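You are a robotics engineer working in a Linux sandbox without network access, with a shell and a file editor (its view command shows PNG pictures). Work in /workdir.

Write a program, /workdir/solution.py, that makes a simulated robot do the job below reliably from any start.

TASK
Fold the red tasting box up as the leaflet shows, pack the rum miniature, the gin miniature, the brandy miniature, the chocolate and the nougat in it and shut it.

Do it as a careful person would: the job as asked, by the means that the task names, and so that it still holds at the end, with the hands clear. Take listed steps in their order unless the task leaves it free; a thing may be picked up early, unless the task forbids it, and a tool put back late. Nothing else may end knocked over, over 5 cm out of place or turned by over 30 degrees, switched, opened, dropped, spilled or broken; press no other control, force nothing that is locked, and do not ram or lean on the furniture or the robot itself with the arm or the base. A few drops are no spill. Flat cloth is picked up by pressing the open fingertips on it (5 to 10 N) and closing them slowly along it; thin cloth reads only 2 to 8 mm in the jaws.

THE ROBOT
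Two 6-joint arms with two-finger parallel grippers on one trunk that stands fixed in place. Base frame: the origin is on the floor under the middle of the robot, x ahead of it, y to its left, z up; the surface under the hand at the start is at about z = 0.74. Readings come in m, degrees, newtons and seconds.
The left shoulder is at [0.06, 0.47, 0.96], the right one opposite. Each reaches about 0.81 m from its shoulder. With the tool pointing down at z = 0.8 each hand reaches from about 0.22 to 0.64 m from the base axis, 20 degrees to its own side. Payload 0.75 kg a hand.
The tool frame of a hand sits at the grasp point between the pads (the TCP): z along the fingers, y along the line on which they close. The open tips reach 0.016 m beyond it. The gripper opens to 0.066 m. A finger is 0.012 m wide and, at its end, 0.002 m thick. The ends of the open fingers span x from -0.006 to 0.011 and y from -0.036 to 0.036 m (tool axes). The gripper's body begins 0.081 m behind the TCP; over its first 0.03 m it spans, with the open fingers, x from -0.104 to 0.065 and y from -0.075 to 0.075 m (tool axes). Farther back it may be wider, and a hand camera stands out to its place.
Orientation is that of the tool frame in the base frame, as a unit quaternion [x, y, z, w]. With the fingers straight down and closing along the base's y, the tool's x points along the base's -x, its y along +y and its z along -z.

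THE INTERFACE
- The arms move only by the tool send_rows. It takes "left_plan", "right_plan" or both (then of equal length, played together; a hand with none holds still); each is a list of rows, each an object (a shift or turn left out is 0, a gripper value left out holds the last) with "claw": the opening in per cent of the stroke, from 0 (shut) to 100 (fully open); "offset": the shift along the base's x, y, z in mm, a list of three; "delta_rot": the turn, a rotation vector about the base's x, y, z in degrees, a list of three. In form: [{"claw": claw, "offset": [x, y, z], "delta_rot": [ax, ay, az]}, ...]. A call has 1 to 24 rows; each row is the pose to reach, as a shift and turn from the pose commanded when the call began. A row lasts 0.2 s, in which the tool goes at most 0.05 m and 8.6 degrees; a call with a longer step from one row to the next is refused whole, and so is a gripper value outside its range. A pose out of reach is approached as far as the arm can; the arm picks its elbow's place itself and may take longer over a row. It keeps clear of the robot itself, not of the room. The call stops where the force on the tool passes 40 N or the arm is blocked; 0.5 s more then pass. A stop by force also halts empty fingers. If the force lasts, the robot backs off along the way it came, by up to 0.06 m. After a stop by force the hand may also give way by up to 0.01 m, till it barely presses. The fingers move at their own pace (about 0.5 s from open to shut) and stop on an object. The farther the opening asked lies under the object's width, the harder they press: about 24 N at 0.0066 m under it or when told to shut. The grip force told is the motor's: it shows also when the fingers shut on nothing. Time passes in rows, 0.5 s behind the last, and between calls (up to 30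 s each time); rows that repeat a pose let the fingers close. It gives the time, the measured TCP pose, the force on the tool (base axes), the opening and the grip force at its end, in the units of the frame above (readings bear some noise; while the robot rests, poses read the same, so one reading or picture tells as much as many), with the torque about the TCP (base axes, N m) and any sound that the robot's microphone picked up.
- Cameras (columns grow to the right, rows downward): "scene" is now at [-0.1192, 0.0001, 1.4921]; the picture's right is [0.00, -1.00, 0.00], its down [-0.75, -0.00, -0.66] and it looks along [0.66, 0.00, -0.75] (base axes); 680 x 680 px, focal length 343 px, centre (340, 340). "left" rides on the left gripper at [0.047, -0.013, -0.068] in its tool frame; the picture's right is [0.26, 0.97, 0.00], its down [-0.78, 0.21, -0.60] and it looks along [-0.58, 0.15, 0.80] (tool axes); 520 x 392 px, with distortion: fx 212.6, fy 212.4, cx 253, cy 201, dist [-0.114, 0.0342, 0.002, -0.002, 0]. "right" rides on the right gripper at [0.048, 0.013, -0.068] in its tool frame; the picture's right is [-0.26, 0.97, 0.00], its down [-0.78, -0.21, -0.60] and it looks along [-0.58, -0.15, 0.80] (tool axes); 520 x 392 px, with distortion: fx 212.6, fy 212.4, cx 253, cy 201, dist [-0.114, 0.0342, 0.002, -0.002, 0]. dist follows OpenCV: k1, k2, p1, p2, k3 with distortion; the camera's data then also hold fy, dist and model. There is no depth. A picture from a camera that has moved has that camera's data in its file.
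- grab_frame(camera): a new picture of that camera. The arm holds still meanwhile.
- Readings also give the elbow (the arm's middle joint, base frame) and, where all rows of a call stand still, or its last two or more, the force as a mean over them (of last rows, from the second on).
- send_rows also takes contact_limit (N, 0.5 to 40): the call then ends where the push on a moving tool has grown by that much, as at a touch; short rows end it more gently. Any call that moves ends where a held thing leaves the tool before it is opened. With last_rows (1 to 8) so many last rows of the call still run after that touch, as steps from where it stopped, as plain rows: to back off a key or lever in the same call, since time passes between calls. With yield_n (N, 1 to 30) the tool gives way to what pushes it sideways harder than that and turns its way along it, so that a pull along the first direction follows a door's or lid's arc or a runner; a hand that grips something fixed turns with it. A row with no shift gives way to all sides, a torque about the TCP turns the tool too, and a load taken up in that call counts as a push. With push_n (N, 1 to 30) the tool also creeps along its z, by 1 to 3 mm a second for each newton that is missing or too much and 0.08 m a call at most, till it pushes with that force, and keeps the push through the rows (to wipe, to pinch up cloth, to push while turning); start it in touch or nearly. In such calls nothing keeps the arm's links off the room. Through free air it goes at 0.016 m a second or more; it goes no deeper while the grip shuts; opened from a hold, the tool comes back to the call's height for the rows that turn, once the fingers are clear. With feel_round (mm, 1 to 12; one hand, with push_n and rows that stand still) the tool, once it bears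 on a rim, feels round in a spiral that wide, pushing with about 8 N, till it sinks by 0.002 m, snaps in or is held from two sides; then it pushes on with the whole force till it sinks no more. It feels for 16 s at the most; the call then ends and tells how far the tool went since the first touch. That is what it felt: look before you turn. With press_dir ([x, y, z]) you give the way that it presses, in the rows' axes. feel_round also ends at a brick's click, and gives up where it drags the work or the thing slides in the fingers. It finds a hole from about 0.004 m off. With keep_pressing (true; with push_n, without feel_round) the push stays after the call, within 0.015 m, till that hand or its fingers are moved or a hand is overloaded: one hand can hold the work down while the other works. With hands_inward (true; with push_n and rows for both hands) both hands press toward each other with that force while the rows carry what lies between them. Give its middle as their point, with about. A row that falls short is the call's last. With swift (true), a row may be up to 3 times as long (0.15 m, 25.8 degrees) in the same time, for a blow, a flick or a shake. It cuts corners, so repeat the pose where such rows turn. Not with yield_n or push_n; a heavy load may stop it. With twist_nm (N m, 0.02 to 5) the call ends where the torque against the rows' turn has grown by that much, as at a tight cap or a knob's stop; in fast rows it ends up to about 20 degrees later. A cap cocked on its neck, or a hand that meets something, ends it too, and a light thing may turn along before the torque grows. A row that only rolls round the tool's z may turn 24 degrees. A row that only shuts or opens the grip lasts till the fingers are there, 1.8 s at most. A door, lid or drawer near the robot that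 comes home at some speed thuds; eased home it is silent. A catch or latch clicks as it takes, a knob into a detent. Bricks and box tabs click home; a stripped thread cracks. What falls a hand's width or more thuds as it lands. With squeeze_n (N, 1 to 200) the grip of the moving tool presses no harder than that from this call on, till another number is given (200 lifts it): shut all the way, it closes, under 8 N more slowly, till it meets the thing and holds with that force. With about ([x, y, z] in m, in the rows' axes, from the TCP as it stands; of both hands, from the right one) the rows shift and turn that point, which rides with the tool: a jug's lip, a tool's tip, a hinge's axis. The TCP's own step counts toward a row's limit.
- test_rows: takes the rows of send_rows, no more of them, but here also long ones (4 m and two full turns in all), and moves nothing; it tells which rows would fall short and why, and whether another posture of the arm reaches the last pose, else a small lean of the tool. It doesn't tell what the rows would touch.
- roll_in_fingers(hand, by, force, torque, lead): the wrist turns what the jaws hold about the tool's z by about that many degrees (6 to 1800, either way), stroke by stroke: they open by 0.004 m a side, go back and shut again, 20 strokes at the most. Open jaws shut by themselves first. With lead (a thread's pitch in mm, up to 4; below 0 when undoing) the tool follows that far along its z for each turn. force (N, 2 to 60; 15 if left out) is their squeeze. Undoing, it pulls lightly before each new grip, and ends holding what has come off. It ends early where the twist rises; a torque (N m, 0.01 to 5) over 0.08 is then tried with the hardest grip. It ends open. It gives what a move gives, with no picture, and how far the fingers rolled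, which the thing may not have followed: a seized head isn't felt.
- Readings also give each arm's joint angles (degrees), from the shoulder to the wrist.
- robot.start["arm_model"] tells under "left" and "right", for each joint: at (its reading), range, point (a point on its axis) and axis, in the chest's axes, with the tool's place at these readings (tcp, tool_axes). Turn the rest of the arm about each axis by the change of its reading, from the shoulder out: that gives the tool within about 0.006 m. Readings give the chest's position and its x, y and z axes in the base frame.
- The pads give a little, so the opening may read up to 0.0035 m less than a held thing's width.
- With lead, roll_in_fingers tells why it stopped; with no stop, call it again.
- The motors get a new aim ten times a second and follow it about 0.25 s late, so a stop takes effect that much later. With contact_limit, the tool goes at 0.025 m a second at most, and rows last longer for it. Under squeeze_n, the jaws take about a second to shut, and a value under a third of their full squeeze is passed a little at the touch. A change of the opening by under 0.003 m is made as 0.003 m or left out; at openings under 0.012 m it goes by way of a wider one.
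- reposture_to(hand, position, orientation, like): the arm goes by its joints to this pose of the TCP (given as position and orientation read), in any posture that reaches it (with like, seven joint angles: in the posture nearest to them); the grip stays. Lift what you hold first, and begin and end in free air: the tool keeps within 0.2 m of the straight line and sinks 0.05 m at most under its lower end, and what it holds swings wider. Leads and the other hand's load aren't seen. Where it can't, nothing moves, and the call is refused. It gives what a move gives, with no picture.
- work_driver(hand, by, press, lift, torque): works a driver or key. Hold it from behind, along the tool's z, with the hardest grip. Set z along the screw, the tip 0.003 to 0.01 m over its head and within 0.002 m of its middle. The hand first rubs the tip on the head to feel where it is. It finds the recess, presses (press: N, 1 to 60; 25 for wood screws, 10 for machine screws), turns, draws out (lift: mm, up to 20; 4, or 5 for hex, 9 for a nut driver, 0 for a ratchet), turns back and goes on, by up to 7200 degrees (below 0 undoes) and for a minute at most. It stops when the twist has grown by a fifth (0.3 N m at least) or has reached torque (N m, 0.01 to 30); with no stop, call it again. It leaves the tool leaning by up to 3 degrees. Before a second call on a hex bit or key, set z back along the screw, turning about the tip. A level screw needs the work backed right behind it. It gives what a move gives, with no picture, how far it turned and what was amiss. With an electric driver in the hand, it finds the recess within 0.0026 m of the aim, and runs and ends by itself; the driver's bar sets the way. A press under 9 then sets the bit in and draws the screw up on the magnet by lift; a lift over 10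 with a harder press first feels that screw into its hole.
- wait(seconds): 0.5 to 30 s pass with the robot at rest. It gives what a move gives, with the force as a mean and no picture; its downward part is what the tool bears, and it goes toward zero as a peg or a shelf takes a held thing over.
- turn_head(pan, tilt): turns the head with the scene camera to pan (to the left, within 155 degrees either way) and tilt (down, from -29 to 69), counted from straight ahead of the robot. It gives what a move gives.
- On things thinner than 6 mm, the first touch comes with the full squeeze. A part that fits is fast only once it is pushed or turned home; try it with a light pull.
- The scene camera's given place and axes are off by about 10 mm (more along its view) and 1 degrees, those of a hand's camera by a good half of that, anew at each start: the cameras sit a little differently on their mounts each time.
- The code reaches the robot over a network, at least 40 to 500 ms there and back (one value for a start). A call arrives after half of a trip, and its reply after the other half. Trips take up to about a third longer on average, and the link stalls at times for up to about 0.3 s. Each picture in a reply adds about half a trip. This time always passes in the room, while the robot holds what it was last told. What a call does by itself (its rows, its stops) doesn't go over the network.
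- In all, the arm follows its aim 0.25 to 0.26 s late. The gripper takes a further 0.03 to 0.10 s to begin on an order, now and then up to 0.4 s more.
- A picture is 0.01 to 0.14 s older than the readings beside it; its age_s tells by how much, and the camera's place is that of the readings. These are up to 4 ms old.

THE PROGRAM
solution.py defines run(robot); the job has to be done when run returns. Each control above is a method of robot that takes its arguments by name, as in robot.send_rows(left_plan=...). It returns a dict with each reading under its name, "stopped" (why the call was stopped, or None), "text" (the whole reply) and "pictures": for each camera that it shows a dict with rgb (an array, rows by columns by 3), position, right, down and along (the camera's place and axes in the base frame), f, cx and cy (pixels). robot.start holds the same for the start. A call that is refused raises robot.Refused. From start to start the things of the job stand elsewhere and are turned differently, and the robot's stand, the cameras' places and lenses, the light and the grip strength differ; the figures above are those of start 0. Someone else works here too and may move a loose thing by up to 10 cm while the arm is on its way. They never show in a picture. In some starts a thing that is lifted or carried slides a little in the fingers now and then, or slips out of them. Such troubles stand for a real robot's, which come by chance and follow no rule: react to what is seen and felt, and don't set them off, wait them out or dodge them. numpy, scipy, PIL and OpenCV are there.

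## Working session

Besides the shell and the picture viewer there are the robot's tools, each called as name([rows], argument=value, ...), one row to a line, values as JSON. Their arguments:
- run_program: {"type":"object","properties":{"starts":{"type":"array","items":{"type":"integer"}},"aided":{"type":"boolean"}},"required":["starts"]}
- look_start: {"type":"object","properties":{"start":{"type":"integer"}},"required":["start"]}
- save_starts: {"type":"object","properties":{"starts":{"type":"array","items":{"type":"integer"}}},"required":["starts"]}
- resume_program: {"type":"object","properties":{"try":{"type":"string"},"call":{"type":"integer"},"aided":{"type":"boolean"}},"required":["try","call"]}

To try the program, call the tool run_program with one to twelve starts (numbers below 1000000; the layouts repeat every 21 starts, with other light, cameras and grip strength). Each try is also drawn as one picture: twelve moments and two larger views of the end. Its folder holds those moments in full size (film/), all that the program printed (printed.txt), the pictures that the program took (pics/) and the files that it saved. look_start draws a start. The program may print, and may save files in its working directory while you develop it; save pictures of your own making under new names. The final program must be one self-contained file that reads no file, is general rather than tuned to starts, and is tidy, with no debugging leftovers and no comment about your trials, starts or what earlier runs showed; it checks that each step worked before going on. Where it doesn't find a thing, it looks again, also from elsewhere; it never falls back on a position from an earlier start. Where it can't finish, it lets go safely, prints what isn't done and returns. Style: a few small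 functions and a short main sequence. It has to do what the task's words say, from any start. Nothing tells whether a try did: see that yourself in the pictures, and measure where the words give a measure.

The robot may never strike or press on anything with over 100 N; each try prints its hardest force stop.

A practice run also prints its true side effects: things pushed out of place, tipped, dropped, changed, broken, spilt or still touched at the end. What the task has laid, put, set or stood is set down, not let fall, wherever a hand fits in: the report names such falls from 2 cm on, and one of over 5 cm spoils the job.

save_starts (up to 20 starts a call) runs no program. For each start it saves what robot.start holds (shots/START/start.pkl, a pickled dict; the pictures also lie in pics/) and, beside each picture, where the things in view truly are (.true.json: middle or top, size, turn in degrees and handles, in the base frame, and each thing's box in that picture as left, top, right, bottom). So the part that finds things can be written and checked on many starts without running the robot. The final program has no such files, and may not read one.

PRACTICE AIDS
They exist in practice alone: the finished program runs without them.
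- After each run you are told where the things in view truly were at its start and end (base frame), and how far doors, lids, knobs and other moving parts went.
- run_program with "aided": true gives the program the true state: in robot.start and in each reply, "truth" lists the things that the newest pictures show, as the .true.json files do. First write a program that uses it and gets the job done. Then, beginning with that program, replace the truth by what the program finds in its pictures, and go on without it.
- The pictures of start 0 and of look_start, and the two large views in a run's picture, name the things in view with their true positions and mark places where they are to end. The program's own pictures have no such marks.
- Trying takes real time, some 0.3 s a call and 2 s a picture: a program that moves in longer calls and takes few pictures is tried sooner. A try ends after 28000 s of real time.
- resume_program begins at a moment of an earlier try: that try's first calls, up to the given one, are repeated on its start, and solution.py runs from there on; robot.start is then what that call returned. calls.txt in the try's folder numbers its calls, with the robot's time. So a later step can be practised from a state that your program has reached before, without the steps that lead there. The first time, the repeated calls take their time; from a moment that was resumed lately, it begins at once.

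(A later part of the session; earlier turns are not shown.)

run_program(starts=[7,32,14,16,17,18,19,20,24,25], aided=true)

```text
start 7: the program ran to its end; ended at 1217 s after 537 calls; force stops 0; side effects: chocolate pack on the floor; picture: runs/083_start7/film.png
truly, at the start (base frame, m): red tasting box middle [0.452, -0.078, 0.741], turned 33.0 degrees; rum miniature middle [0.375, -0.397, 0.75], turned 150.0 degrees; red tasting box inside top [0.451, -0.077, 0.743], turned 33.0 degrees; gin miniature middle [0.593, -0.382, 0.75], turned -75.0 degrees; brandy miniature middle [0.502, -0.48, 0.75], turned -93.0 degrees; chocolate middle [0.421, 0.341, 0.749], turned 3.0 degrees; nougat middle [0.542, 0.3, 0.749], turned -89.0 degrees; red tasting box left front ear middle [0.403, -0.233, 0.741], turned to -0.0 degrees (shut 90.0, open 0.0); red tasting box left side middle [0.347, -0.147, 0.741], turned to 0.0 degrees (shut 90.0, open 0.0); red tasting box left lid wing middle [0.246, 0.025, 0.741], turned to 0.0 degrees (shut 90.0, open 0.0); red tasting box lid middle [0.344, 0.086, 0.741], turned to -0.0 degrees (shut 90.0, open 0.0); red tasting box left back ear middle [0.292, -0.064, 0.741], turned to 0.0 degrees (shut 90.0, open 0.0); red tasting box back wall middle [0.396, 0.006, 0.741], turned to -0.0 degrees (shut 90.0, open 0.0); red tasting box lid flap middle [0.294, 0.162, 0.741], turned to 0.0 degrees (shut 90.0, open 0.0); red tasting box front wall middle [0.507, -0.162, 0.741], turned to -0.0 degrees (shut 90.0, open 0.0); red tasting box wall top middle [0.522, -0.185, 0.741], turned to -0.0 degrees (shut 90.0, open 0.0)
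truly, at the end (base frame, m): red tasting box middle [0.393, -0.023, 0.742], turned 13.0 degrees; rum miniature middle [0.375, -0.397, 0.75], turned 150.0 degrees; red tasting box inside top [0.392, -0.021, 0.743], turned 13.0 degrees; gin miniature middle [0.579, -0.401, 0.75], turned 2.0 degrees; brandy miniature middle [0.502, -0.48, 0.75], turned -93.0 degrees; nougat middle [0.402, 0.449, 0.749], turned -103.0 degrees; red tasting box front wall middle [0.415, -0.12, 0.748], turned to 16.7 degrees (shut 90.0, open 0.0); red tasting box inner wall middle [0.419, -0.14, 0.783], turned to 63.9 degrees (shut 90.0, open 0.0); red tasting box left front ear middle [0.334, -0.112, 0.77], turned to 87.7 degrees (shut 90.0, open 0.0); red tasting box wall top middle [0.42, -0.145, 0.758], turned to 27.9 degrees (shut 90.0, open 0.0); red tasting box right front ear middle [0.487, -0.079, 0.772], turned to 86.2 degrees (shut 90.0, open 0.0); red tasting box left side middle [0.29, -0.046, 0.765], turned to 80.5 degrees (shut 90.0, open 0.0); red tasting box right side middle [0.498, 0.001, 0.765], turned to 75.4 degrees (shut 90.0, open 0.0); red tasting box left back ear middle [0.297, 0.038, 0.769], turned to 73.3 degrees (shut 90.0, open 0.0); red tasting box back wall middle [0.37, 0.075, 0.742], turned to -0.0 degrees (shut 90.0, open 0.0); red tasting box right back ear middle [0.455, 0.073, 0.771], turned to 76.8 degrees (shut 90.0, open 0.0)
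truly, parts that move: red tasting box left front ear turns from 90 (shut) to 0 (open) degrees: -0 at the start, -4.3 to 150.5 on the way, 87.7 at the end; red tasting box left side turns from 90 (shut) to 0 (open) degrees: 0 at the start, 0 to 137.6 on the way, 80.5 at the end; red tasting box left lid wing turns from 90 (shut) to 0 (open) degrees: 0 at the start, 0 to 0.4 on the way, 0.4 at the end; red tasting box lid turns from 90 (shut) to 0 (open) degrees: -0 at the start, -1.5 to 2.3 on the way, -0 at the end; red tasting box left back ear turns from 90 (shut) to 0 (open) degrees: 0 at the start, -4.5 to 144.4 on the way, 73.3 at the end; red tasting box back wall turns from 90 (shut) to 0 (open) degrees: -0 at the start, -3 to 2.8 on the way, -0 at the end; red tasting box lid flap turns from 90 (shut) to 0 (open) degrees: 0 at the start, -0.1 to 11.1 on the way, 1 at the end; red tasting box front wall turns from 90 (shut) to 0 (open) degrees: -0 at the start, -0.4 to 90.6 on the way, 16.7 at the end
FAILED roll the front wall over 537 the left arm is too short
0@0 1@35 2@100 3@252 4@326 fr17 ri28 in64 ns80 nfe88 nbe73 fs75 ffe86 fbe77 real 1176s (moves 1056 pics 68)

start 32: the program ran to its end; ended at 1699 s after 806 calls; force stops 0; side effects: none; picture: runs/083_start32/film.png
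truly, at the start (base frame, m): red tasting box middle [0.367, -0.079, 0.741], turned 10.0 degrees; rum miniature middle [0.306, -0.328, 0.75], turned -7.0 degrees; red tasting box inside top [0.367, -0.078, 0.743], turned 10.0 degrees; gin miniature middle [0.379, -0.48, 0.75], turned -165.0 degrees; brandy miniature middle [0.652, -0.219, 0.75], turned -85.0 degrees; chocolate middle [0.321, 0.316, 0.749], turned -39.0 degrees; nougat middle [0.526, 0.458, 0.749], turned 14.0 degrees; red tasting box lid middle [0.332, 0.114, 0.741], turned to 0.0 degrees (shut 90.0, open 0.0); red tasting box left lid wing middle [0.218, 0.096, 0.741], turned to 0.0 degrees (shut 90.0, open 0.0); red tasting box back wall middle [0.349, 0.02, 0.741], turned to -0.0 degrees (shut 90.0, open 0.0); red tasting box inner wall middle [0.395, -0.232, 0.741], turned to -0.0 degrees (shut 90.0, open 0.0); red tasting box wall top middle [0.39, -0.205, 0.741], turned to -0.0 degrees (shut 90.0, open 0.0); red tasting box left back ear middle [0.226, -0.003, 0.741], turned to 0.0 degrees (shut 90.0, open 0.0); red tasting box front wall middle [0.385, -0.178, 0.741], turned to -0.0 degrees (shut 90.0, open 0.0); red tasting box left front ear middle [0.262, -0.203, 0.741], turned to -0.0 degrees (shut 90.0, open 0.0); red tasting box lid flap middle [0.316, 0.203, 0.741], turned to 0.0 degrees (shut 90.0, open 0.0)
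truly, at the end (base frame, m): red tasting box middle [0.39, 0.004, 0.741], turned 1.0 degrees; rum miniature middle [0.445, -0.009, 0.753], turned 3.0 degrees; red tasting box inside top [0.39, 0.005, 0.743], turned 1.0 degrees; gin miniature middle [0.336, -0.011, 0.753], turned -1.0 degrees; brandy miniature middle [0.391, -0.011, 0.753], turned 1.0 degrees; chocolate middle [0.437, 0.058, 0.752], turned -179.0 degrees; nougat middle [0.345, 0.056, 0.752], turned 2.0 degrees; red tasting box wall top middle [0.391, -0.07, 0.789], turned to 91.4 degrees (shut 90.0, open 0.0); red tasting box back wall middle [0.388, 0.081, 0.766], turned to 87.3 degrees (shut 90.0, open 0.0); red tasting box left back ear middle [0.314, 0.076, 0.765], turned to 89.4 degrees (shut 90.0, open 0.0); red tasting box front wall middle [0.391, -0.073, 0.766], turned to 89.4 degrees (shut 90.0, open 0.0); red tasting box inner wall middle [0.391, -0.066, 0.766], turned to 87.7 degrees (shut 90.0, open 0.0); red tasting box lid flap middle [0.391, -0.062, 0.771], turned to 87.4 degrees (shut 90.0, open 0.0); red tasting box right back ear middle [0.463, 0.079, 0.766], turned to 89.4 degrees (shut 90.0, open 0.0)
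truly, parts that move: red tasting box lid turns from 90 (shut) to 0 (open) degrees: 0 at the start, -1.2 to 93.2 on the way, 92.2 at the end; red tasting box left lid wing turns from 90 (shut) to 0 (open) degrees: 0 at the start, 0 to 138.2 on the way, 87.9 at the end; red tasting box back wall turns from 90 (shut) to 0 (open) degrees: -0 at the start, -1.6 to 90.5 on the way, 87.3 at the end; red tasting box inner wall turns from 90 (shut) to 0 (open) degrees: -0 at the start, -0 to 135.4 on the way, 87.7 at the end; red tasting box wall top turns from 90 (shut) to 0 (open) degrees: -0 at the start, -1 to 93.6 on the way, 91.4 at the end; red tasting box left back ear turns from 90 (shut) to 0 (open) degrees: 0 at the start, -4 to 149.7 on the way, 89.4 at the end; red tasting box front wall turns from 90 (shut) to 0 (open) degrees: -0 at the start, -0.4 to 90.6 on the way, 89.4 at the end; red tasting box left front ear turns from 90 (shut) to 0 (open) degrees: -0 at the start, -3.8 to 149.8 on the way, 89.6 at the end
DONE
0@0 1@35 2@101 3@221 4@288 5@383 6@556 7@582 8@762 fr89 ri91 in88 ba87 nbe89 fbe89 real 1690s (moves 1527 pics 93)

start 14: the program ran to its end; ended at 1687 s after 760 calls; force stops 0; side effects: none; picture: runs/083_start14/film.png
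truly, at the start (base frame, m): red tasting box middle [0.39, -0.223, 0.741], turned 4.0 degrees; rum miniature middle [0.336, -0.451, 0.75], turned 12.0 degrees; red tasting box inside top [0.39, -0.221, 0.743], turned 4.0 degrees; gin miniature middle [0.401, -0.609, 0.75], turned -43.0 degrees; brandy miniature middle [0.472, -0.503, 0.75], turned -70.0 degrees; chocolate middle [0.351, 0.28, 0.749], turned 62.0 degrees; nougat middle [0.485, 0.234, 0.749], turned 99.0 degrees; red tasting box left lid wing middle [0.26, -0.032, 0.741], turned to 0.0 degrees (shut 90.0, open 0.0); red tasting box left back ear middle [0.257, -0.132, 0.741], turned to 0.0 degrees (shut 90.0, open 0.0); red tasting box lid middle [0.376, -0.027, 0.741], turned to -0.0 degrees (shut 90.0, open 0.0); red tasting box back wall middle [0.382, -0.122, 0.741], turned to 0.0 degrees (shut 90.0, open 0.0); red tasting box lid flap middle [0.369, 0.064, 0.741], turned to 0.0 degrees (shut 90.0, open 0.0); red tasting box left front ear middle [0.272, -0.334, 0.741], turned to 0.0 degrees (shut 90.0, open 0.0); red tasting box inner wall middle [0.401, -0.377, 0.741], turned to -0.0 degrees (shut 90.0, open 0.0); red tasting box wall top middle [0.399, -0.35, 0.741], turned to -0.0 degrees (shut 90.0, open 0.0); red tasting box left side middle [0.264, -0.232, 0.741], turned to 0.0 degrees (shut 90.0, open 0.0)
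truly, at the end (base frame, m): red tasting box middle [0.384, 0.007, 0.741], turned 1.0 degrees; rum miniature middle [0.438, -0.005, 0.753], turned 2.0 degrees; red tasting box inside top [0.384, 0.009, 0.743], turned 1.0 degrees; gin miniature middle [0.328, -0.009, 0.753], turned 0.0 degrees; brandy miniature middle [0.383, -0.009, 0.753], turned 1.0 degrees; chocolate middle [0.431, 0.062, 0.752], turned 180.0 degrees; nougat middle [0.336, 0.06, 0.752], turned 2.0 degrees; red tasting box back wall middle [0.383, 0.084, 0.766], turned to 89.4 degrees (shut 90.0, open 0.0); red tasting box left back ear middle [0.308, 0.079, 0.766], turned to 89.5 degrees (shut 90.0, open 0.0); red tasting box wall top middle [0.385, -0.066, 0.79], turned to 89.6 degrees (shut 90.0, open 0.0); red tasting box right back ear middle [0.457, 0.082, 0.765], turned to 89.6 degrees (shut 90.0, open 0.0); red tasting box front wall middle [0.386, -0.07, 0.766], turned to 89.4 degrees (shut 90.0, open 0.0); red tasting box inner wall middle [0.385, -0.062, 0.766], turned to 89.5 degrees (shut 90.0, open 0.0)
truly, parts that move: red tasting box left lid wing turns from 90 (shut) to 0 (open) degrees: 0 at the start, 0 to 137.6 on the way, 87.8 at the end; red tasting box left back ear turns from 90 (shut) to 0 (open) degrees: 0 at the start, -3.9 to 149.5 on the way, 89.5 at the end; red tasting box lid turns from 90 (shut) to 0 (open) degrees: -0 at the start, -0.3 to 93.2 on the way, 93.2 at the end; red tasting box back wall turns from 90 (shut) to 0 (open) degrees: 0 at the start, -1.8 to 90.5 on the way, 89.4 at the end; red tasting box lid flap turns from 90 (shut) to 0 (open) degrees: 0 at the start, 0 to 138.3 on the way, 86.8 at the end; red tasting box left front ear turns from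 90 (shut) to 0 (open) degrees: 0 at the start, -3.8 to 150.2 on the way, 89.6 at the end; red tasting box inner wall turns from 90 (shut) to 0 (open) degrees: -0 at the start, -0 to 128.9 on the way, 89.5 at the end; red tasting box wall top turns from 90 (shut) to 0 (open) degrees: -0 at the start, -1.1 to 91.6 on the way, 89.6 at the end
DONE
0@0 1@35 2@74 3@189 4@257 5@356 6@517 7@546 8@716 ri90 in90 ba89 nbe90 fbe90 real 1671s (moves 1493 pics 102)

start 16: the program ran to its end; ended at 1519 s after 767 calls; force stops 0; side effects: none; picture: runs/083_start16/film.png
truly, at the start (base frame, m): red tasting box middle [0.455, -0.156, 0.741], turned -16.0 degrees; rum miniature middle [0.277, -0.412, 0.75], turned -112.0 degrees; red tasting box inside top [0.455, -0.154, 0.743], turned -16.0 degrees; gin miniature middle [0.589, -0.465, 0.75], turned -39.0 degrees; brandy miniature middle [0.348, -0.518, 0.75], turned -102.0 degrees; chocolate middle [0.341, 0.352, 0.749], turned -146.0 degrees; nougat middle [0.338, 0.195, 0.749], turned -142.0 degrees; red tasting box left back ear middle [0.361, -0.025, 0.741], turned to 0.0 degrees (shut 90.0, open 0.0); red tasting box inner wall middle [0.413, -0.305, 0.741], turned to -0.0 degrees (shut 90.0, open 0.0); red tasting box left front ear middle [0.306, -0.22, 0.741], turned to -0.0 degrees (shut 90.0, open 0.0); red tasting box wall top middle [0.42, -0.279, 0.741], turned to -0.0 degrees (shut 90.0, open 0.0); red tasting box left lid wing middle [0.398, 0.067, 0.741], turned to 0.0 degrees (shut 90.0, open 0.0); red tasting box front wall middle [0.427, -0.253, 0.741], turned to -0.0 degrees (shut 90.0, open 0.0); red tasting box left side middle [0.334, -0.122, 0.741], turned to 0.0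 degrees (shut 90.0, open 0.0); red tasting box back wall middle [0.482, -0.059, 0.741], turned to -0.0 degrees (shut 90.0, open 0.0); red tasting box lid middle [0.508, 0.033, 0.741], turned to 0.0 degrees (shut 90.0, open 0.0)
truly, at the end (base frame, m): red tasting box middle [0.39, 0.009, 0.741], turned 2.0 degrees; rum miniature middle [0.447, -0.002, 0.753], turned 0.0 degrees; red tasting box inside top [0.39, 0.011, 0.743], turned 2.0 degrees; gin miniature middle [0.335, -0.01, 0.753], turned 0.0 degrees; brandy miniature middle [0.393, -0.007, 0.753], turned 1.0 degrees; chocolate middle [0.437, 0.064, 0.752], turned -179.0 degrees; nougat middle [0.342, 0.062, 0.752], turned -178.0 degrees; red tasting box lid flap middle [0.385, 0.192, 0.903], turned to 81.1 degrees (shut 90.0, open 0.0); red tasting box lid middle [0.386, 0.164, 0.832], turned to 12.0 degrees (shut 90.0, open 0.0); red tasting box left lid wing middle [0.286, 0.148, 0.845], turned to 80.4 degrees (shut 90.0, open 0.0); red tasting box right lid wing middle [0.486, 0.154, 0.845], turned to 82.4 degrees (shut 90.0, open 0.0); red tasting box back wall middle [0.387, 0.104, 0.758], turned to 42.1 degrees (shut 90.0, open 0.0); red tasting box left back ear middle [0.313, 0.082, 0.766], turned to 87.5 degrees (shut 90.0, open 0.0); red tasting box wall top middle [0.392, -0.064, 0.79], turned to 89.6 degrees (shut 90.0, open 0.0); red tasting box right back ear middle [0.463, 0.086, 0.766], turned to 87.2 degrees (shut 90.0, open 0.0); red tasting box front wall middle [0.392, -0.067, 0.766], turned to 89.4 degrees (shut 90.0, open 0.0)
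truly, parts that move: red tasting box left back ear turns from 90 (shut) to 0 (open) degrees: 0 at the start, -4.1 to 149.6 on the way, 87.5 at the end; red tasting box inner wall turns from 90 (shut) to 0 (open) degrees: -0 at the start, -0 to 133.3 on the way, 89.6 at the end; red tasting box left front ear turns from 90 (shut) to 0 (open) degrees: -0 at the start, -3.9 to 150.2 on the way, 89.6 at the end; red tasting box wall top turns from 90 (shut) to 0 (open) degrees: -0 at the start, -0.3 to 91.6 on the way, 89.6 at the end; red tasting box left lid wing turns from 90 (shut) to 0 (open) degrees: 0 at the start, 0 to 137.5 on the way, 80.4 at the end; red tasting box front wall turns from 90 (shut) to 0 (open) degrees: -0 at the start, -1.2 to 90.7 on the way, 89.4 at the end; red tasting box left side turns from 90 (shut) to 0 (open) degrees: 0 at the start, 0 to 137.3 on the way, 89.3 at the end; red tasting box back wall turns from 90 (shut) to 0 (open) degrees: -0 at the start, -2.6 to 90.5 on the way, 42.1 at the end
FAILED shut the box 767 the right arm is too short
0@0 1@35 2@123 3@236 4@303 5@406 6@545 7@570 8@748 fr89 ri90 ba42 li12 fl81 nbe88 nw80 fbe87 fw82 real 1532s (moves 1377 pics 80)

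start 17: the program ran to its end; ended at 1481 s after 752 calls; force stops 0; side effects: none; picture: runs/083_start17/film.png
truly, at the start (base frame, m): red tasting box middle [0.387, 0.015, 0.741], turned 14.0 degrees; rum miniature middle [0.467, -0.399, 0.75], turned 84.0 degrees; red tasting box inside top [0.386, 0.017, 0.743], turned 14.0 degrees; gin miniature middle [0.477, -0.279, 0.75], turned -178.0 degrees; brandy miniature middle [0.305, -0.4, 0.75], turned 1.0 degrees; chocolate middle [0.425, 0.433, 0.749], turned -76.0 degrees; nougat middle [0.51, 0.347, 0.749], turned 57.0 degrees; red tasting box back wall middle [0.362, 0.113, 0.741], turned to -0.0 degrees (shut 90.0, open 0.0); red tasting box lid middle [0.338, 0.205, 0.741], turned to 0.0 degrees (shut 90.0, open 0.0); red tasting box left back ear middle [0.24, 0.081, 0.741], turned to 0.0 degrees (shut 90.0, open 0.0); red tasting box left lid wing middle [0.225, 0.179, 0.741], turned to 0.0 degrees (shut 90.0, open 0.0); red tasting box right back ear middle [0.483, 0.143, 0.741], turned to 0.0 degrees (shut 90.0, open 0.0); red tasting box left side middle [0.265, -0.016, 0.741], turned to 0.0 degrees (shut 90.0, open 0.0); red tasting box inner wall middle [0.425, -0.135, 0.741], turned to -0.0 degrees (shut 90.0, open 0.0); red tasting box wall top middle [0.419, -0.109, 0.741], turned to -0.0 degrees (shut 90.0, open 0.0); red tasting box right lid wing middle [0.449, 0.237, 0.741], turned to 0.0 degrees (shut 90.0, open 0.0)
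truly, at the end (base frame, m): red tasting box middle [0.395, 0.0, 0.741], turned 2.0 degrees; rum miniature middle [0.452, -0.011, 0.753], turned 2.0 degrees; red tasting box inside top [0.395, 0.002, 0.743], turned 2.0 degrees; gin miniature middle [0.342, -0.016, 0.753], turned 1.0 degrees; brandy miniature middle [0.399, -0.014, 0.753], turned 2.0 degrees; chocolate middle [0.441, 0.055, 0.752], turned -178.0 degrees; nougat middle [0.348, 0.052, 0.752], turned -178.0 degrees; red tasting box wall top middle [0.398, -0.073, 0.79], turned to 89.8 degrees (shut 90.0, open 0.0); red tasting box back wall middle [0.393, 0.077, 0.766], turned to 89.8 degrees (shut 90.0, open 0.0); red tasting box left back ear middle [0.318, 0.071, 0.766], turned to 89.6 degrees (shut 90.0, open 0.0); red tasting box front wall middle [0.398, -0.077, 0.766], turned to 89.4 degrees (shut 90.0, open 0.0); red tasting box inner wall middle [0.398, -0.07, 0.766], turned to 89.4 degrees (shut 90.0, open 0.0); red tasting box right back ear middle [0.468, 0.076, 0.766], turned to 89.6 degrees (shut 90.0, open 0.0)
truly, parts that move: red tasting box back wall turns from 90 (shut) to 0 (open) degrees: -0 at the start, -2 to 90.5 on the way, 89.8 at the end; red tasting box lid turns from 90 (shut) to 0 (open) degrees: 0 at the start, -1.4 to 92.9 on the way, 92.9 at the end; red tasting box left back ear turns from 90 (shut) to 0 (open) degrees: 0 at the start, -4 to 149.6 on the way, 89.6 at the end; red tasting box left lid wing turns from 90 (shut) to 0 (open) degrees: 0 at the start, 0 to 136.3 on the way, 87.8 at the end; red tasting box right back ear turns from 90 (shut) to 0 (open) degrees: 0 at the start, -8.5 to 150.4 on the way, 89.6 at the end; red tasting box left side turns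 from 90 (shut) to 0 (open) degrees: 0 at the start, 0 to 137.2 on the way, 89.8 at the end; red tasting box inner wall turns from 90 (shut) to 0 (open) degrees: -0 at the start, -0 to 132.5 on the way, 89.4 at the end; red tasting box wall top turns from 90 (shut) to 0 (open) degrees: -0 at the start, -0.9 to 91.6 on the way, 89.8 at the end
DONE
0@0 1@35 2@104 3@210 4@276 5@368 6@510 7@535 8@710 ri90 in89 ba90 nbe90 fbe90 real 1480s (moves 1332 pics 78)

start 18: the program ran to its end; ended at 1854 s after 829 calls; force stops 1, the hardest at 43 N; side effects: none; picture: runs/083_start18/film.png
truly, at the start (base frame, m): red tasting box middle [0.47, -0.046, 0.741], turned -169.0 degrees; rum miniature middle [0.347, -0.45, 0.75], turned -178.0 degrees; red tasting box inside top [0.471, -0.048, 0.743], turned -169.0 degrees; gin miniature middle [0.566, -0.428, 0.75], turned -156.0 degrees; brandy miniature middle [0.432, -0.408, 0.75], turned -180.0 degrees; chocolate middle [0.582, 0.268, 0.749], turned 130.0 degrees; nougat middle [0.414, 0.263, 0.749], turned -73.0 degrees; red tasting box right lid wing middle [0.397, -0.264, 0.741], turned to 0.0 degrees (shut 90.0, open 0.0); red tasting box lid flap middle [0.528, -0.328, 0.741], turned to 0.0 degrees (shut 90.0, open 0.0); red tasting box lid middle [0.509, -0.238, 0.741], turned to 0.0 degrees (shut 90.0, open 0.0); red tasting box right front ear middle [0.327, 0.029, 0.741], turned to -0.0 degrees (shut 90.0, open 0.0); red tasting box inner wall middle [0.439, 0.106, 0.741], turned to 0.0 degrees (shut 90.0, open 0.0); red tasting box wall top middle [0.445, 0.08, 0.741], turned to -0.0 degrees (shut 90.0, open 0.0); red tasting box front wall middle [0.45, 0.053, 0.741], turned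 to -0.0 degrees (shut 90.0, open 0.0); red tasting box right back ear middle [0.367, -0.169, 0.741], turned to 0.0 degrees (shut 90.0, open 0.0); red tasting box back wall middle [0.49, -0.145, 0.741], turned to -0.0 degrees (shut 90.0, open 0.0)
truly, at the end (base frame, m): red tasting box middle [0.392, -0.014, 0.741], turned 178.0 degrees; rum miniature middle [0.447, -0.002, 0.753], turned 178.0 degrees; red tasting box inside top [0.392, -0.016, 0.743], turned 178.0 degrees; gin miniature middle [0.338, 0.001, 0.753], turned 179.0 degrees; brandy miniature middle [0.391, 0.002, 0.753], turned 178.0 degrees; chocolate middle [0.439, -0.07, 0.752], turned -2.0 degrees; nougat middle [0.343, -0.065, 0.752], turned -3.0 degrees; red tasting box back wall middle [0.389, -0.091, 0.766], turned to 88.6 degrees (shut 90.0, open 0.0); red tasting box right back ear middle [0.314, -0.085, 0.765], turned to 89.5 degrees (shut 90.0, open 0.0); red tasting box wall top middle [0.395, 0.059, 0.789], turned to 92.8 degrees (shut 90.0, open 0.0); red tasting box front wall middle [0.395, 0.063, 0.766], turned to 89.4 degrees (shut 90.0, open 0.0); red tasting box inner wall middle [0.394, 0.056, 0.766], turned to 86.3 degrees (shut 90.0, open 0.0)
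truly, parts that move: red tasting box right lid wing turns from 90 (shut) to 0 (open) degrees: 0 at the start, 0 to 137 on the way, 87.8 at the end; red tasting box lid flap turns from 90 (shut) to 0 (open) degrees: 0 at the start, 0 to 138 on the way, 85.8 at the end; red tasting box lid turns from 90 (shut) to 0 (open) degrees: 0 at the start, -1.2 to 94.1 on the way, 94.1 at the end; red tasting box right front ear turns from 90 (shut) to 0 (open) degrees: -0 at the start, -4.3 to 149.9 on the way, 90 at the end; red tasting box inner wall turns from 90 (shut) to 0 (open) degrees: 0 at the start, 0 to 129.7 on the way, 86.3 at the end; red tasting box wall top turns from 90 (shut) to 0 (open) degrees: -0 at the start, -1 to 94.7 on the way, 92.8 at the end; red tasting box front wall turns from 90 (shut) to 0 (open) degrees: -0 at the start, -2.5 to 90.7 on the way, 89.4 at the end; red tasting box right back ear turns from 90 (shut) to 0 (open) degrees: 0 at the start, -4.5 to 149.6 on the way, 89.5 at the end
DONE
0@0 1@35 2@87 3@214 4@286 5@387 6@545 7@570 8@786 fr89 ri93 in86 ba89 nbe90 fbe90 real 1761s (moves 1571 pics 112)

start 19: the program ran to its end; ended at 1521 s after 739 calls; force stops 0; side effects: none; picture: runs/083_start19/film.png
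truly, at the start (base frame, m): red tasting box middle [0.399, -0.024, 0.741], turned -4.0 degrees; rum miniature middle [0.287, -0.279, 0.75], turned 180.0 degrees; red tasting box inside top [0.399, -0.022, 0.743], turned -4.0 degrees; gin miniature middle [0.404, -0.297, 0.75], turned -104.0 degrees; brandy miniature middle [0.397, -0.482, 0.75], turned -76.0 degrees; chocolate middle [0.364, 0.359, 0.749], turned -86.0 degrees; nougat middle [0.636, 0.298, 0.749], turned -16.0 degrees; red tasting box inner wall middle [0.386, -0.178, 0.741], turned to 0.0 degrees (shut 90.0, open 0.0); red tasting box wall top middle [0.389, -0.152, 0.741], turned to -0.0 degrees (shut 90.0, open 0.0); red tasting box front wall middle [0.391, -0.124, 0.741], turned to -0.0 degrees (shut 90.0, open 0.0); red tasting box left front ear middle [0.265, -0.116, 0.741], turned to -0.0 degrees (shut 90.0, open 0.0); red tasting box right front ear middle [0.516, -0.136, 0.741], turned to -0.0 degrees (shut 90.0, open 0.0); red tasting box left back ear middle [0.281, 0.086, 0.741], turned to 0.0 degrees (shut 90.0, open 0.0); red tasting box left lid wing middle [0.299, 0.184, 0.741], turned to 0.0 degrees (shut 90.0, open 0.0); red tasting box back wall middle [0.406, 0.077, 0.741], turned to -0.0 degrees (shut 90.0, open 0.0); red tasting box lid middle [0.414, 0.172, 0.741], turned to 0.0 degrees (shut 90.0, open 0.0)
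truly, at the end (base frame, m): red tasting box middle [0.387, 0.002, 0.741], turned -1.0 degrees; rum miniature middle [0.443, -0.012, 0.753], turned -1.0 degrees; red tasting box inside top [0.387, 0.004, 0.743], turned -1.0 degrees; gin miniature middle [0.332, -0.011, 0.753], turned -2.0 degrees; brandy miniature middle [0.388, -0.011, 0.753], turned -1.0 degrees; chocolate middle [0.434, 0.055, 0.752], turned 178.0 degrees; nougat middle [0.344, 0.056, 0.752], turned -1.0 degrees; red tasting box left back ear middle [0.313, 0.076, 0.766], turned to 89.6 degrees (shut 90.0, open 0.0); red tasting box back wall middle [0.388, 0.079, 0.766], turned to 89.8 degrees (shut 90.0, open 0.0); red tasting box wall top middle [0.386, -0.072, 0.79], turned to 90.3 degrees (shut 90.0, open 0.0); red tasting box front wall middle [0.386, -0.075, 0.766], turned to 89.4 degrees (shut 90.0, open 0.0); red tasting box right back ear middle [0.463, 0.074, 0.766], turned to 89.6 degrees (shut 90.0, open 0.0); red tasting box inner wall middle [0.386, -0.068, 0.766], turned to 88.9 degrees (shut 90.0, open 0.0)
truly, parts that move: red tasting box inner wall turns from 90 (shut) to 0 (open) degrees: 0 at the start, 0 to 133.9 on the way, 88.9 at the end; red tasting box wall top turns from 90 (shut) to 0 (open) degrees: -0 at the start, -1.1 to 92.2 on the way, 90.3 at the end; red tasting box front wall turns from 90 (shut) to 0 (open) degrees: -0 at the start, -1.1 to 90.6 on the way, 89.4 at the end; red tasting box left front ear turns from 90 (shut) to 0 (open) degrees: -0 at the start, -3.5 to 149.8 on the way, 89.6 at the end; red tasting box right front ear turns from 90 (shut) to 0 (open) degrees: -0 at the start, -7.6 to 150.5 on the way, 89.6 at the end; red tasting box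 left back ear turns from 90 (shut) to 0 (open) degrees: 0 at the start, -3.7 to 150.2 on the way, 89.6 at the end; red tasting box left lid wing turns from 90 (shut) to 0 (open) degrees: 0 at the start, 0 to 137.2 on the way, 87.8 at the end; red tasting box back wall turns from 90 (shut) to 0 (open) degrees: -0 at the start, -1.7 to 90.5 on the way, 89.8 at the end
DONE
0@0 1@35 2@100 3@239 4@305 5@400 6@534 7@560 8@696 fr89 ri90 in89 ba90 nbe90 fbe90 real 1529s (moves 1378 pics 81)

start 20: the program ran to its end; ended at 1650 s after 716 calls; force stops 0; side effects: none; picture: runs/083_start20/film.png
truly, at the start (base frame, m): red tasting box middle [0.426, -0.053, 0.741], turned -11.0 degrees; rum miniature middle [0.404, -0.294, 0.75], turned -9.0 degrees; red tasting box inside top [0.426, -0.052, 0.743], turned -11.0 degrees; gin miniature middle [0.518, -0.3, 0.75], turned 165.0 degrees; brandy miniature middle [0.407, -0.413, 0.75], turned -62.0 degrees; chocolate middle [0.494, 0.326, 0.749], turned 105.0 degrees; nougat middle [0.517, 0.468, 0.749], turned -39.0 degrees; red tasting box left back ear middle [0.321, 0.068, 0.741], turned to 0.0 degrees (shut 90.0, open 0.0); red tasting box left front ear middle [0.283, -0.131, 0.741], turned to -0.0 degrees (shut 90.0, open 0.0); red tasting box left side middle [0.302, -0.031, 0.741], turned to 0.0 degrees (shut 90.0, open 0.0); red tasting box left lid wing middle [0.349, 0.164, 0.741], turned to 0.0 degrees (shut 90.0, open 0.0); red tasting box back wall middle [0.444, 0.046, 0.741], turned to -0.0 degrees (shut 90.0, open 0.0); red tasting box front wall middle [0.407, -0.153, 0.741], turned to -0.0 degrees (shut 90.0, open 0.0); red tasting box wall top middle [0.402, -0.179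, 0.741], turned to -0.0 degrees (shut 90.0, open 0.0); red tasting box inner wall middle [0.397, -0.206, 0.741], turned to -0.0 degrees (shut 90.0, open 0.0); red tasting box lid middle [0.461, 0.14, 0.741], turned to 0.0 degrees (shut 90.0, open 0.0)
truly, at the end (base frame, m): red tasting box middle [0.396, 0.01, 0.741], turned 2.0 degrees; rum miniature middle [0.451, -0.001, 0.753], turned 3.0 degrees; red tasting box inside top [0.396, 0.011, 0.743], turned 2.0 degrees; gin miniature middle [0.344, -0.006, 0.753], turned 1.0 degrees; brandy miniature middle [0.397, -0.005, 0.753], turned 2.0 degrees; chocolate middle [0.441, 0.065, 0.752], turned 1.0 degrees; nougat middle [0.345, 0.062, 0.752], turned 3.0 degrees; red tasting box wall top middle [0.398, -0.064, 0.79], turned to 90.1 degrees (shut 90.0, open 0.0); red tasting box back wall middle [0.393, 0.086, 0.766], turned to 90.0 degrees (shut 90.0, open 0.0); red tasting box front wall middle [0.398, -0.067, 0.766], turned to 89.4 degrees (shut 90.0, open 0.0); red tasting box left back ear middle [0.319, 0.08, 0.766], turned to 89.6 degrees (shut 90.0, open 0.0); red tasting box inner wall middle [0.398, -0.06, 0.766], turned to 89.0 degrees (shut 90.0, open 0.0); red tasting box right back ear middle [0.468, 0.085, 0.766], turned to 89.6 degrees (shut 90.0, open 0.0)
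truly, parts that move: red tasting box left back ear turns from 90 (shut) to 0 (open) degrees: 0 at the start, -3.5 to 150.2 on the way, 89.6 at the end; red tasting box left front ear turns from 90 (shut) to 0 (open) degrees: -0 at the start, -3.3 to 150 on the way, 89.6 at the end; red tasting box left side turns from 90 (shut) to 0 (open) degrees: 0 at the start, 0 to 136.9 on the way, 89.7 at the end; red tasting box left lid wing turns from 90 (shut) to 0 (open) degrees: 0 at the start, 0 to 137.2 on the way, 87.8 at the end; red tasting box back wall turns from 90 (shut) to 0 (open) degrees: -0 at the start, -2.3 to 90.5 on the way, 90 at the end; red tasting box front wall turns from 90 (shut) to 0 (open) degrees: -0 at the start, -1.3 to 90.6 on the way, 89.4 at the end; red tasting box wall top turns from 90 (shut) to 0 (open) degrees: -0 at the start, -1 to 92 on the way, 90.1 at the end; red tasting box inner wall turns from 90 (shut) to 0 (open) degrees: -0 at the start, -0 to 134.8 on the way, 89 at the end
DONE
0@0 1@35 2@87 3@192 4@258 5@357 6@500 7@526 8@673 ri90 in89 ba90 nbe90 fbe90 real 1631s (moves 1456 pics 99)

start 24: the program ran to its end; ended at 1724 s after 779 calls; force stops 0; side effects: none; picture: runs/083_start24/film.png
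truly, at the start (base frame, m): red tasting box middle [0.428, -0.013, 0.741], turned 26.0 degrees; rum miniature middle [0.328, -0.3, 0.75], turned 148.0 degrees; red tasting box inside top [0.427, -0.012, 0.743], turned 26.0 degrees; gin miniature middle [0.655, -0.208, 0.75], turned -54.0 degrees; brandy miniature middle [0.304, -0.435, 0.75], turned 155.0 degrees; chocolate middle [0.37, 0.347, 0.749], turned 138.0 degrees; nougat middle [0.421, 0.486, 0.749], turned 125.0 degrees; red tasting box left front ear middle [0.36, -0.161, 0.741], turned to -0.0 degrees (shut 90.0, open 0.0); red tasting box inner wall middle [0.496, -0.153, 0.741], turned to -0.0 degrees (shut 90.0, open 0.0); red tasting box wall top middle [0.484, -0.129, 0.741], turned to -0.0 degrees (shut 90.0, open 0.0); red tasting box front wall middle [0.472, -0.104, 0.741], turned to -0.0 degrees (shut 90.0, open 0.0); red tasting box left side middle [0.315, -0.069, 0.741], turned to 0.0 degrees (shut 90.0, open 0.0); red tasting box left back ear middle [0.271, 0.021, 0.741], turned to 0.0 degrees (shut 90.0, open 0.0); red tasting box left lid wing middle [0.237, 0.115, 0.741], turned to 0.0 degrees (shut 90.0, open 0.0); red tasting box right front ear middle [0.585, -0.05, 0.741], turned to -0.0 degrees (shut 90.0, open 0.0); red tasting box back wall middle [0.383, 0.077, 0.741], turned to -0.0 degrees (shut 90.0, open 0.0)
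truly, at the end (base frame, m): red tasting box middle [0.392, 0.01, 0.741], turned 1.0 degrees; rum miniature middle [0.448, -0.003, 0.753], turned 2.0 degrees; red tasting box inside top [0.392, 0.011, 0.743], turned 1.0 degrees; gin miniature middle [0.338, -0.006, 0.753], turned 0.0 degrees; brandy miniature middle [0.393, -0.005, 0.753], turned 1.0 degrees; chocolate middle [0.44, 0.063, 0.752], turned 179.0 degrees; nougat middle [0.346, 0.062, 0.752], turned -178.0 degrees; red tasting box left back ear middle [0.316, 0.081, 0.766], turned to 89.9 degrees (shut 90.0, open 0.0); red tasting box back wall middle [0.39, 0.086, 0.766], turned to 90.4 degrees (shut 90.0, open 0.0); red tasting box wall top middle [0.393, -0.064, 0.79], turned to 89.7 degrees (shut 90.0, open 0.0); red tasting box front wall middle [0.393, -0.067, 0.766], turned to 89.4 degrees (shut 90.0, open 0.0); red tasting box right back ear middle [0.465, 0.084, 0.766], turned to 89.9 degrees (shut 90.0, open 0.0); red tasting box inner wall middle [0.393, -0.06, 0.766], turned to 89.5 degrees (shut 90.0, open 0.0)
truly, parts that move: red tasting box left front ear turns from 90 (shut) to 0 (open) degrees: -0 at the start, -2.9 to 149.8 on the way, 89.6 at the end; red tasting box inner wall turns from 90 (shut) to 0 (open) degrees: -0 at the start, -0 to 128 on the way, 89.5 at the end; red tasting box wall top turns from 90 (shut) to 0 (open) degrees: -0 at the start, -0.2 to 91.6 on the way, 89.7 at the end; red tasting box front wall turns from 90 (shut) to 0 (open) degrees: -0 at the start, -0.4 to 90.6 on the way, 89.4 at the end; red tasting box left side turns from 90 (shut) to 0 (open) degrees: 0 at the start, 0 to 136.6 on the way, 89.5 at the end; red tasting box left back ear turns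 from 90 (shut) to 0 (open) degrees: 0 at the start, -3 to 150.3 on the way, 89.9 at the end; red tasting box left lid wing turns from 90 (shut) to 0 (open) degrees: 0 at the start, 0 to 136.9 on the way, 87.8 at the end; red tasting box right front ear turns from 90 (shut) to 0 (open) degrees: -0 at the start, -9 to 149 on the way, 89.6 at the end
DONE
0@0 1@35 2@99 3@206 4@273 5@379 6@553 7@579 8@734 fr89 ri90 in90 ba90 nbe90 fbe90 real 1739s (moves 1558 pics 103)

start 25: the program ran to its end; ended at 1708 s after 724 calls; force stops 0; side effects: none; picture: runs/083_start25/film.png
truly, at the start (base frame, m): red tasting box middle [0.442, -0.086, 0.741], turned -10.0 degrees; rum miniature middle [0.293, -0.326, 0.75], turned -163.0 degrees; red tasting box inside top [0.442, -0.084, 0.743], turned -10.0 degrees; gin miniature middle [0.56, -0.417, 0.75], turned -96.0 degrees; brandy miniature middle [0.441, -0.436, 0.75], turned 119.0 degrees; chocolate middle [0.313, 0.145, 0.749], turned -113.0 degrees; nougat middle [0.491, 0.36, 0.749], turned -136.0 degrees; red tasting box left back ear middle [0.336, 0.035, 0.741], turned to 0.0 degrees (shut 90.0, open 0.0); red tasting box inner wall middle [0.415, -0.238, 0.741], turned to -0.0 degrees (shut 90.0, open 0.0); red tasting box wall top middle [0.42, -0.212, 0.741], turned to -0.0 degrees (shut 90.0, open 0.0); red tasting box front wall middle [0.424, -0.185, 0.741], turned to -0.0 degrees (shut 90.0, open 0.0); red tasting box left front ear middle [0.301, -0.165, 0.741], turned to -0.0 degrees (shut 90.0, open 0.0); red tasting box left side middle [0.318, -0.064, 0.741], turned to 0.0 degrees (shut 90.0, open 0.0); red tasting box left lid wing middle [0.363, 0.131, 0.741], turned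 to 0.0 degrees (shut 90.0, open 0.0); red tasting box back wall middle [0.46, 0.014, 0.741], turned to -0.0 degrees (shut 90.0, open 0.0); red tasting box lid middle [0.476, 0.108, 0.741], turned to 0.0 degrees (shut 90.0, open 0.0)
truly, at the end (base frame, m): red tasting box middle [0.39, 0.015, 0.741], turned 2.0 degrees; rum miniature middle [0.445, 0.004, 0.753], turned 2.0 degrees; red tasting box inside top [0.39, 0.017, 0.743], turned 2.0 degrees; gin miniature middle [0.335, 0.0, 0.753], turned 0.0 degrees; brandy miniature middle [0.39, 0.0, 0.753], turned 1.0 degrees; chocolate middle [0.438, 0.07, 0.752], turned -179.0 degrees; nougat middle [0.343, 0.067, 0.752], turned 3.0 degrees; red tasting box back wall middle [0.388, 0.091, 0.766], turned to 90.3 degrees (shut 90.0, open 0.0); red tasting box left back ear middle [0.313, 0.086, 0.766], turned to 89.8 degrees (shut 90.0, open 0.0); red tasting box wall top middle [0.393, -0.058, 0.789], turned to 91.4 degrees (shut 90.0, open 0.0); red tasting box front wall middle [0.393, -0.062, 0.766], turned to 89.4 degrees (shut 90.0, open 0.0); red tasting box right back ear middle [0.463, 0.091, 0.766], turned to 89.8 degrees (shut 90.0, open 0.0); red tasting box inner wall middle [0.393, -0.055, 0.766], turned to 87.7 degrees (shut 90.0, open 0.0)
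truly, parts that move: red tasting box left back ear turns from 90 (shut) to 0 (open) degrees: 0 at the start, -4.1 to 150.2 on the way, 89.8 at the end; red tasting box inner wall turns from 90 (shut) to 0 (open) degrees: -0 at the start, -0 to 133 on the way, 87.7 at the end; red tasting box wall top turns from 90 (shut) to 0 (open) degrees: -0 at the start, -1.1 to 93.3 on the way, 91.4 at the end; red tasting box front wall turns from 90 (shut) to 0 (open) degrees: -0 at the start, -1 to 90.6 on the way, 89.4 at the end; red tasting box left front ear turns from 90 (shut) to 0 (open) degrees: -0 at the start, -4 to 149.6 on the way, 89.6 at the end; red tasting box left side turns from 90 (shut) to 0 (open) degrees: 0 at the start, 0 to 137.3 on the way, 89.5 at the end; red tasting box left lid wing turns from 90 (shut) to 0 (open) degrees: 0 at the start, 0 to 137 on the way, 87.8 at the end; red tasting box back wall turns from 90 (shut) to 0 (open) degrees: -0 at the start, -2.4 to 90.5 on the way, 90.3 at the end
DONE
0@0 1@35 2@86 3@207 4@274 5@382 6@505 7@530 8@677 fr89 ri91 in88 ba90 nbe90 fbe90 real 1654s (moves 1473 pics 108)
```

```bash
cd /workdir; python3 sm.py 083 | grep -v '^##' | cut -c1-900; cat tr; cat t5
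```

```text
[0] [1] t u t u [2] b p p O b p p p O [3] b e [4] p p O rf ro L <338 click, click> [5] p p b p p O p p O b p p O [6] b [7] t u t u t u t u t u [8] sw tw tf
[0] [1] t u t u t !82:check_held:the chocolate isn't in the fingers u t u [2] b p p O b p p p O [3] b e [4] p p O rf ro L <389 click, click> [5] p p p O p p O b p p O [6] b [7] t u t u t u t u t u [8] sw tw !760:follow:the box is out of sight !767:motor_angles:the right arm is too short
[0] [1] t u t u t u t u [2] b p p O b p p p O [3] b e [4] p p O rf ro L <354 click, click> [5] p p p O p p O b p p O [6] b [7] t u t u t u t u t u [8] sw tw tf
[0] [1] t u t u t u [2] b p b p O b p p p O [3] b e [4] p p O rf ro L <369 click, click> [5] p p p O p p O b p !501:work:(right hand):  43 N  p p O [6] b [7] t u t u t u t !675:check_held:the chocolate isn't in the fingers u t u t !736:sight:the nougat isn't where it was nosight736 u t u [8] sw tw tf
[0] [1] t u t u t u t u [2] b p p O b p p p p b p O [3] b e [4] p p O rf ro L <384 click, click> [5] p p O p p O b p p O [6] b [7] t u t u t u t u t u [8] sw tw tf
[0] [1] t u t u t u [2] b p p O b p p p O [3] b e [4] p p O rf ro L <339 click, click> [5] p p p O p p O b p p O [6] b [7] t u t u t u t u t u [8] sw tw tf
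[0] [1] t u t !55:sight:the rum miniature isn't where it was nosight55 u t u [2] b p p O b p p p O [3] b e [4] p p O rf ro L <360 click, click> [5] p p p p b p O p p O b p p O [6] b [7] t u t u t u t u t u [8] sw tw tf
[0] [1] t u t u t u [2] b p p O b p p p b O [3] b e [4] p p b O rf ro L <367 click, click> [5] p p O p p O b p p O [6] b [7] t u t u t u t u t u [8] sw tw tf
[0] [1] t u t u t !72:sight:the brandy miniature isn't where it was nosight72 u [2] b p p b O b p p p O [3] b e [4] p p O rf ro L <368 click, click> [5] p p p O O p p O b p p O O [6] b [7] t u t u t u t u t u [8] sw tw tf
[0] [1] t u t !55:sight:the chocolate isn't where it was nosight55 u t u [2] b p b p p b O b p p p O [3] b e [4] b p p O rf ro L !437:follow:the box is out of sight !440:work:(right hand): the force on the tool changed by a b <449 thud> b OOR463(l) ro L OOR517(l) L !537:motor_angles:the left arm is too short
#!/bin/sh
# ./tr RUN_startS [from to] compact trace; FIT lines only with FIT=1
f=$(ls -d runs/$1* | head -1)/trace.txt
awk -v a=${2:-0} -v b=${3:-99999} -v fit=${FIT:-0} '(($1+0>=a && $1+0<=b) || /^ENDED/) && (fit || $2!="FIT")' $f | sed -E 's/ \[[ 0-9.e-]*\]$//; s/<(fold_sides|fold_front|crease_wings_and_flap|clear_table|pack|shut|fold_up|fold_ears)//g; s/(go|work)<//; s/ +/ /g; s/\[ /[/g; s/ \]/]/g' | cut -c1-${W:-200}
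#!/bin/sh
FIT=1 ./tr $1 $2 $3 | grep -vE "^[0-9]+ (travel|let_go|settle|astride|hold_down|bring)" | sed -E 's/ nbe[0-9/]+//; s/ fbe[0-9/]+//; s/ w0.0 g[0-9]+//; s/roll_over/ro/; s/raise_front/rf/; s/ stopped in row ([0-9]+) \((.)[a-z]* hand\)(.{30}).*/ STOP r\1 \2\3/; s/ hand out of reach.*/ OOR/' | cut -c1-170
```

```bash
cd /workdir && FIT=1 ./tr 083_start16 744 770 | cut -c1-230
```

```text
744 put<carry L[-23 56 62] e[1 1 0] F[2 -1 -2] w60.0 g0 | ri90 in89 ba40 ns89 nbe85 nw80 fs90 fbe86 | 390 10 2 
745 FIT s 368/431 box [389.5 12.5 2.1] err [-0.5 2.5 0.1] fr88 ri94/90 in92/89 ba41/40 fl82 ns90/89 nfe88 nbe90/85 nw82/80 fs89/90 ffe86 fbe87/86 fw82
746 SIGHT nougat [341.1 64.2 182.1 3.] moved [1. 0. 0.] err [-0.9 2.2 360.1] score 1.29 tilt 0
747 travel<step_aside L[-48 411 247] e[1 1 3] F[4 -1 0] w65.7 g0 | fr89 ri90 ba40 fl81 nbe85 nw80 fbe86 fw82 | 390 10 2 
748 FIT s 473/533 box [389.8 12.5 2.2] err [-0.2 2.5 0.2] fr88/89 ri94/90 in92 ba41/40 fl82/81 ns90 nfe88 nbe90/85 nw82/80 fs89 ffe86 fbe87/86 fw82/82
749 travel<hold_down R[0 -26 97] e[0 -2 -6] F[-3 -3 1] w0.0 g24 | fr89 ri90 in89 ba40 ns89 nbe85 fs90 fbe86 | 390 10 2 
750 hold_down<swing_lid_over R[2 -22 33] e[2 3 6] F[-4 -3 8] w0.0 g24 | fr89 ri90 in90 ba40 ns89 nbe85 fs90 fbe86 | 390 10 2 
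751 hold_down<swing_lid_over R[3 -20 32] e[3 5 9] F[-4 -3 24] w0.0 g23 | fr90 ri90 in90 ba40 ns89 nbe85 fs90 fbe86 | 390 10 2 
752 travel<swing_lid_over L[-85 286 191] e[1 1 23] F[2 0 2] w65.7 g0 | fr90 ri90 in90 ba40 fl81 ns89 nbe85 fs90 fbe86 | 390 10 2 
753 travel<swing_lid_over L[-84 285 164] e[1 0 -4] F[2 1 2] w65.7 g0 | fr90 ri90 in90 ba40 fl81 ns89 nbe85 fs90 fbe86 | 390 10 2 
754 swing_lid_over L[-87 255 95] e[-2 0 -3] F[-2 0 1] w65.7 g0 | fr90 ri90 in90 ba40 fl81 ns89 nw80 fs90 fbe86 | 390 10 2 
755 settle<swing_lid_over L[-86 190 84] e[-1 1 -1] F[-2 0 2] w65.7 g0 | fr90 ri90 in90 ba40 fl81 ns89 nw80 fs90 | 390 10 2 
756 swing_lid_over L[-81 19 150] e[0 4 2] F[-1 6 1] w66.1 g0 | fr90 ri90 in90 ba90 li25 fl81 ns89 nw80 fs90 | 390 10 2 
757 swing_lid_over L[-80 16 148] e[0 0 0] F[-2 6 0] w66.1 g0 | fr90 ri90 in90 ba90 li25 fl81 ns89 nw80 fs90 | 390 10 2 
758 swing_lid_over R[-3 -142 85] e[-1 -3 -6] F[4 2 -2] w0.0 g23 | fr89 ri90 in90 ba90 li26 fl81 ns89 nbe90 nw80 | 390 9 2 
759 tuck_wings L[-81 6 136] e[0 1 0] F[-1 6 0] w66.1 g1 | fr89 ri90 in90 ba90 li33 fl81 ns89 nbe90 nw80 | 390 9 2 
760 FAILED follow<tuck_wings the box is out of sight
761 let_go<set_down L[-81 7 139] e[0 1 1] F[1 -4 -1] w66.1 g0 | fr89 ri90 in90 ba90 li32 fl81 ns89 nbe90 nw80 | 390 9 2 
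762 let_go<set_down L[-80 5 199] e[1 -1 1] F[0 0 -3] w65.7 g0 | fr89 ri90 in90 li12 fl81 ns89 nbe88 nw80 fs90 | 390 9 2 
763 let_go<set_down R[-5 -145 84] e[-2 -3 -4] F[3 3 -2] w65.7 g0 | fr89 ri90 in90 li12 fl81 ns89 nbe88 nw80 fs90 | 390 9 2 
764 let_go<set_down R[-6 -146 141] e[-2 -4 -6] F[-1 0 -3] w65.7 g0 | fr89 ri90 in90 li12 fl81 ns89 nbe88 nw80 fs90 | 390 9 2 
765 travel<step_aside L[-46 410 247] e[2 0 3] F[2 -1 -2] w65.7 g0 | fr89 ri90 in90 ba42 fl81 ns89 nbe88 fs90 fbe87 | 390 9 2 
766 travel<step_aside R[-80 -432 241] e[0 -2 -3] F[3 2 0] w65.7 g0 | fr89 ri90 ba42 li12 fl81 nbe88 nw80 fbe87 fw82 | 390 9 2 
767 FIT s 98/294 box [375. 135. 32.2] err [-15. 126. 30.2] fr88/89 ri94/90 in92 ba91/42 li33/12 fl82/81 ns90 nfe88 nbe90/88 nw88/80 fs89 ffe86 fbe87/87 fw82/82
767 FAILED motor_angles<rows<go the right arm is too short
ENDED the right arm is too short
```

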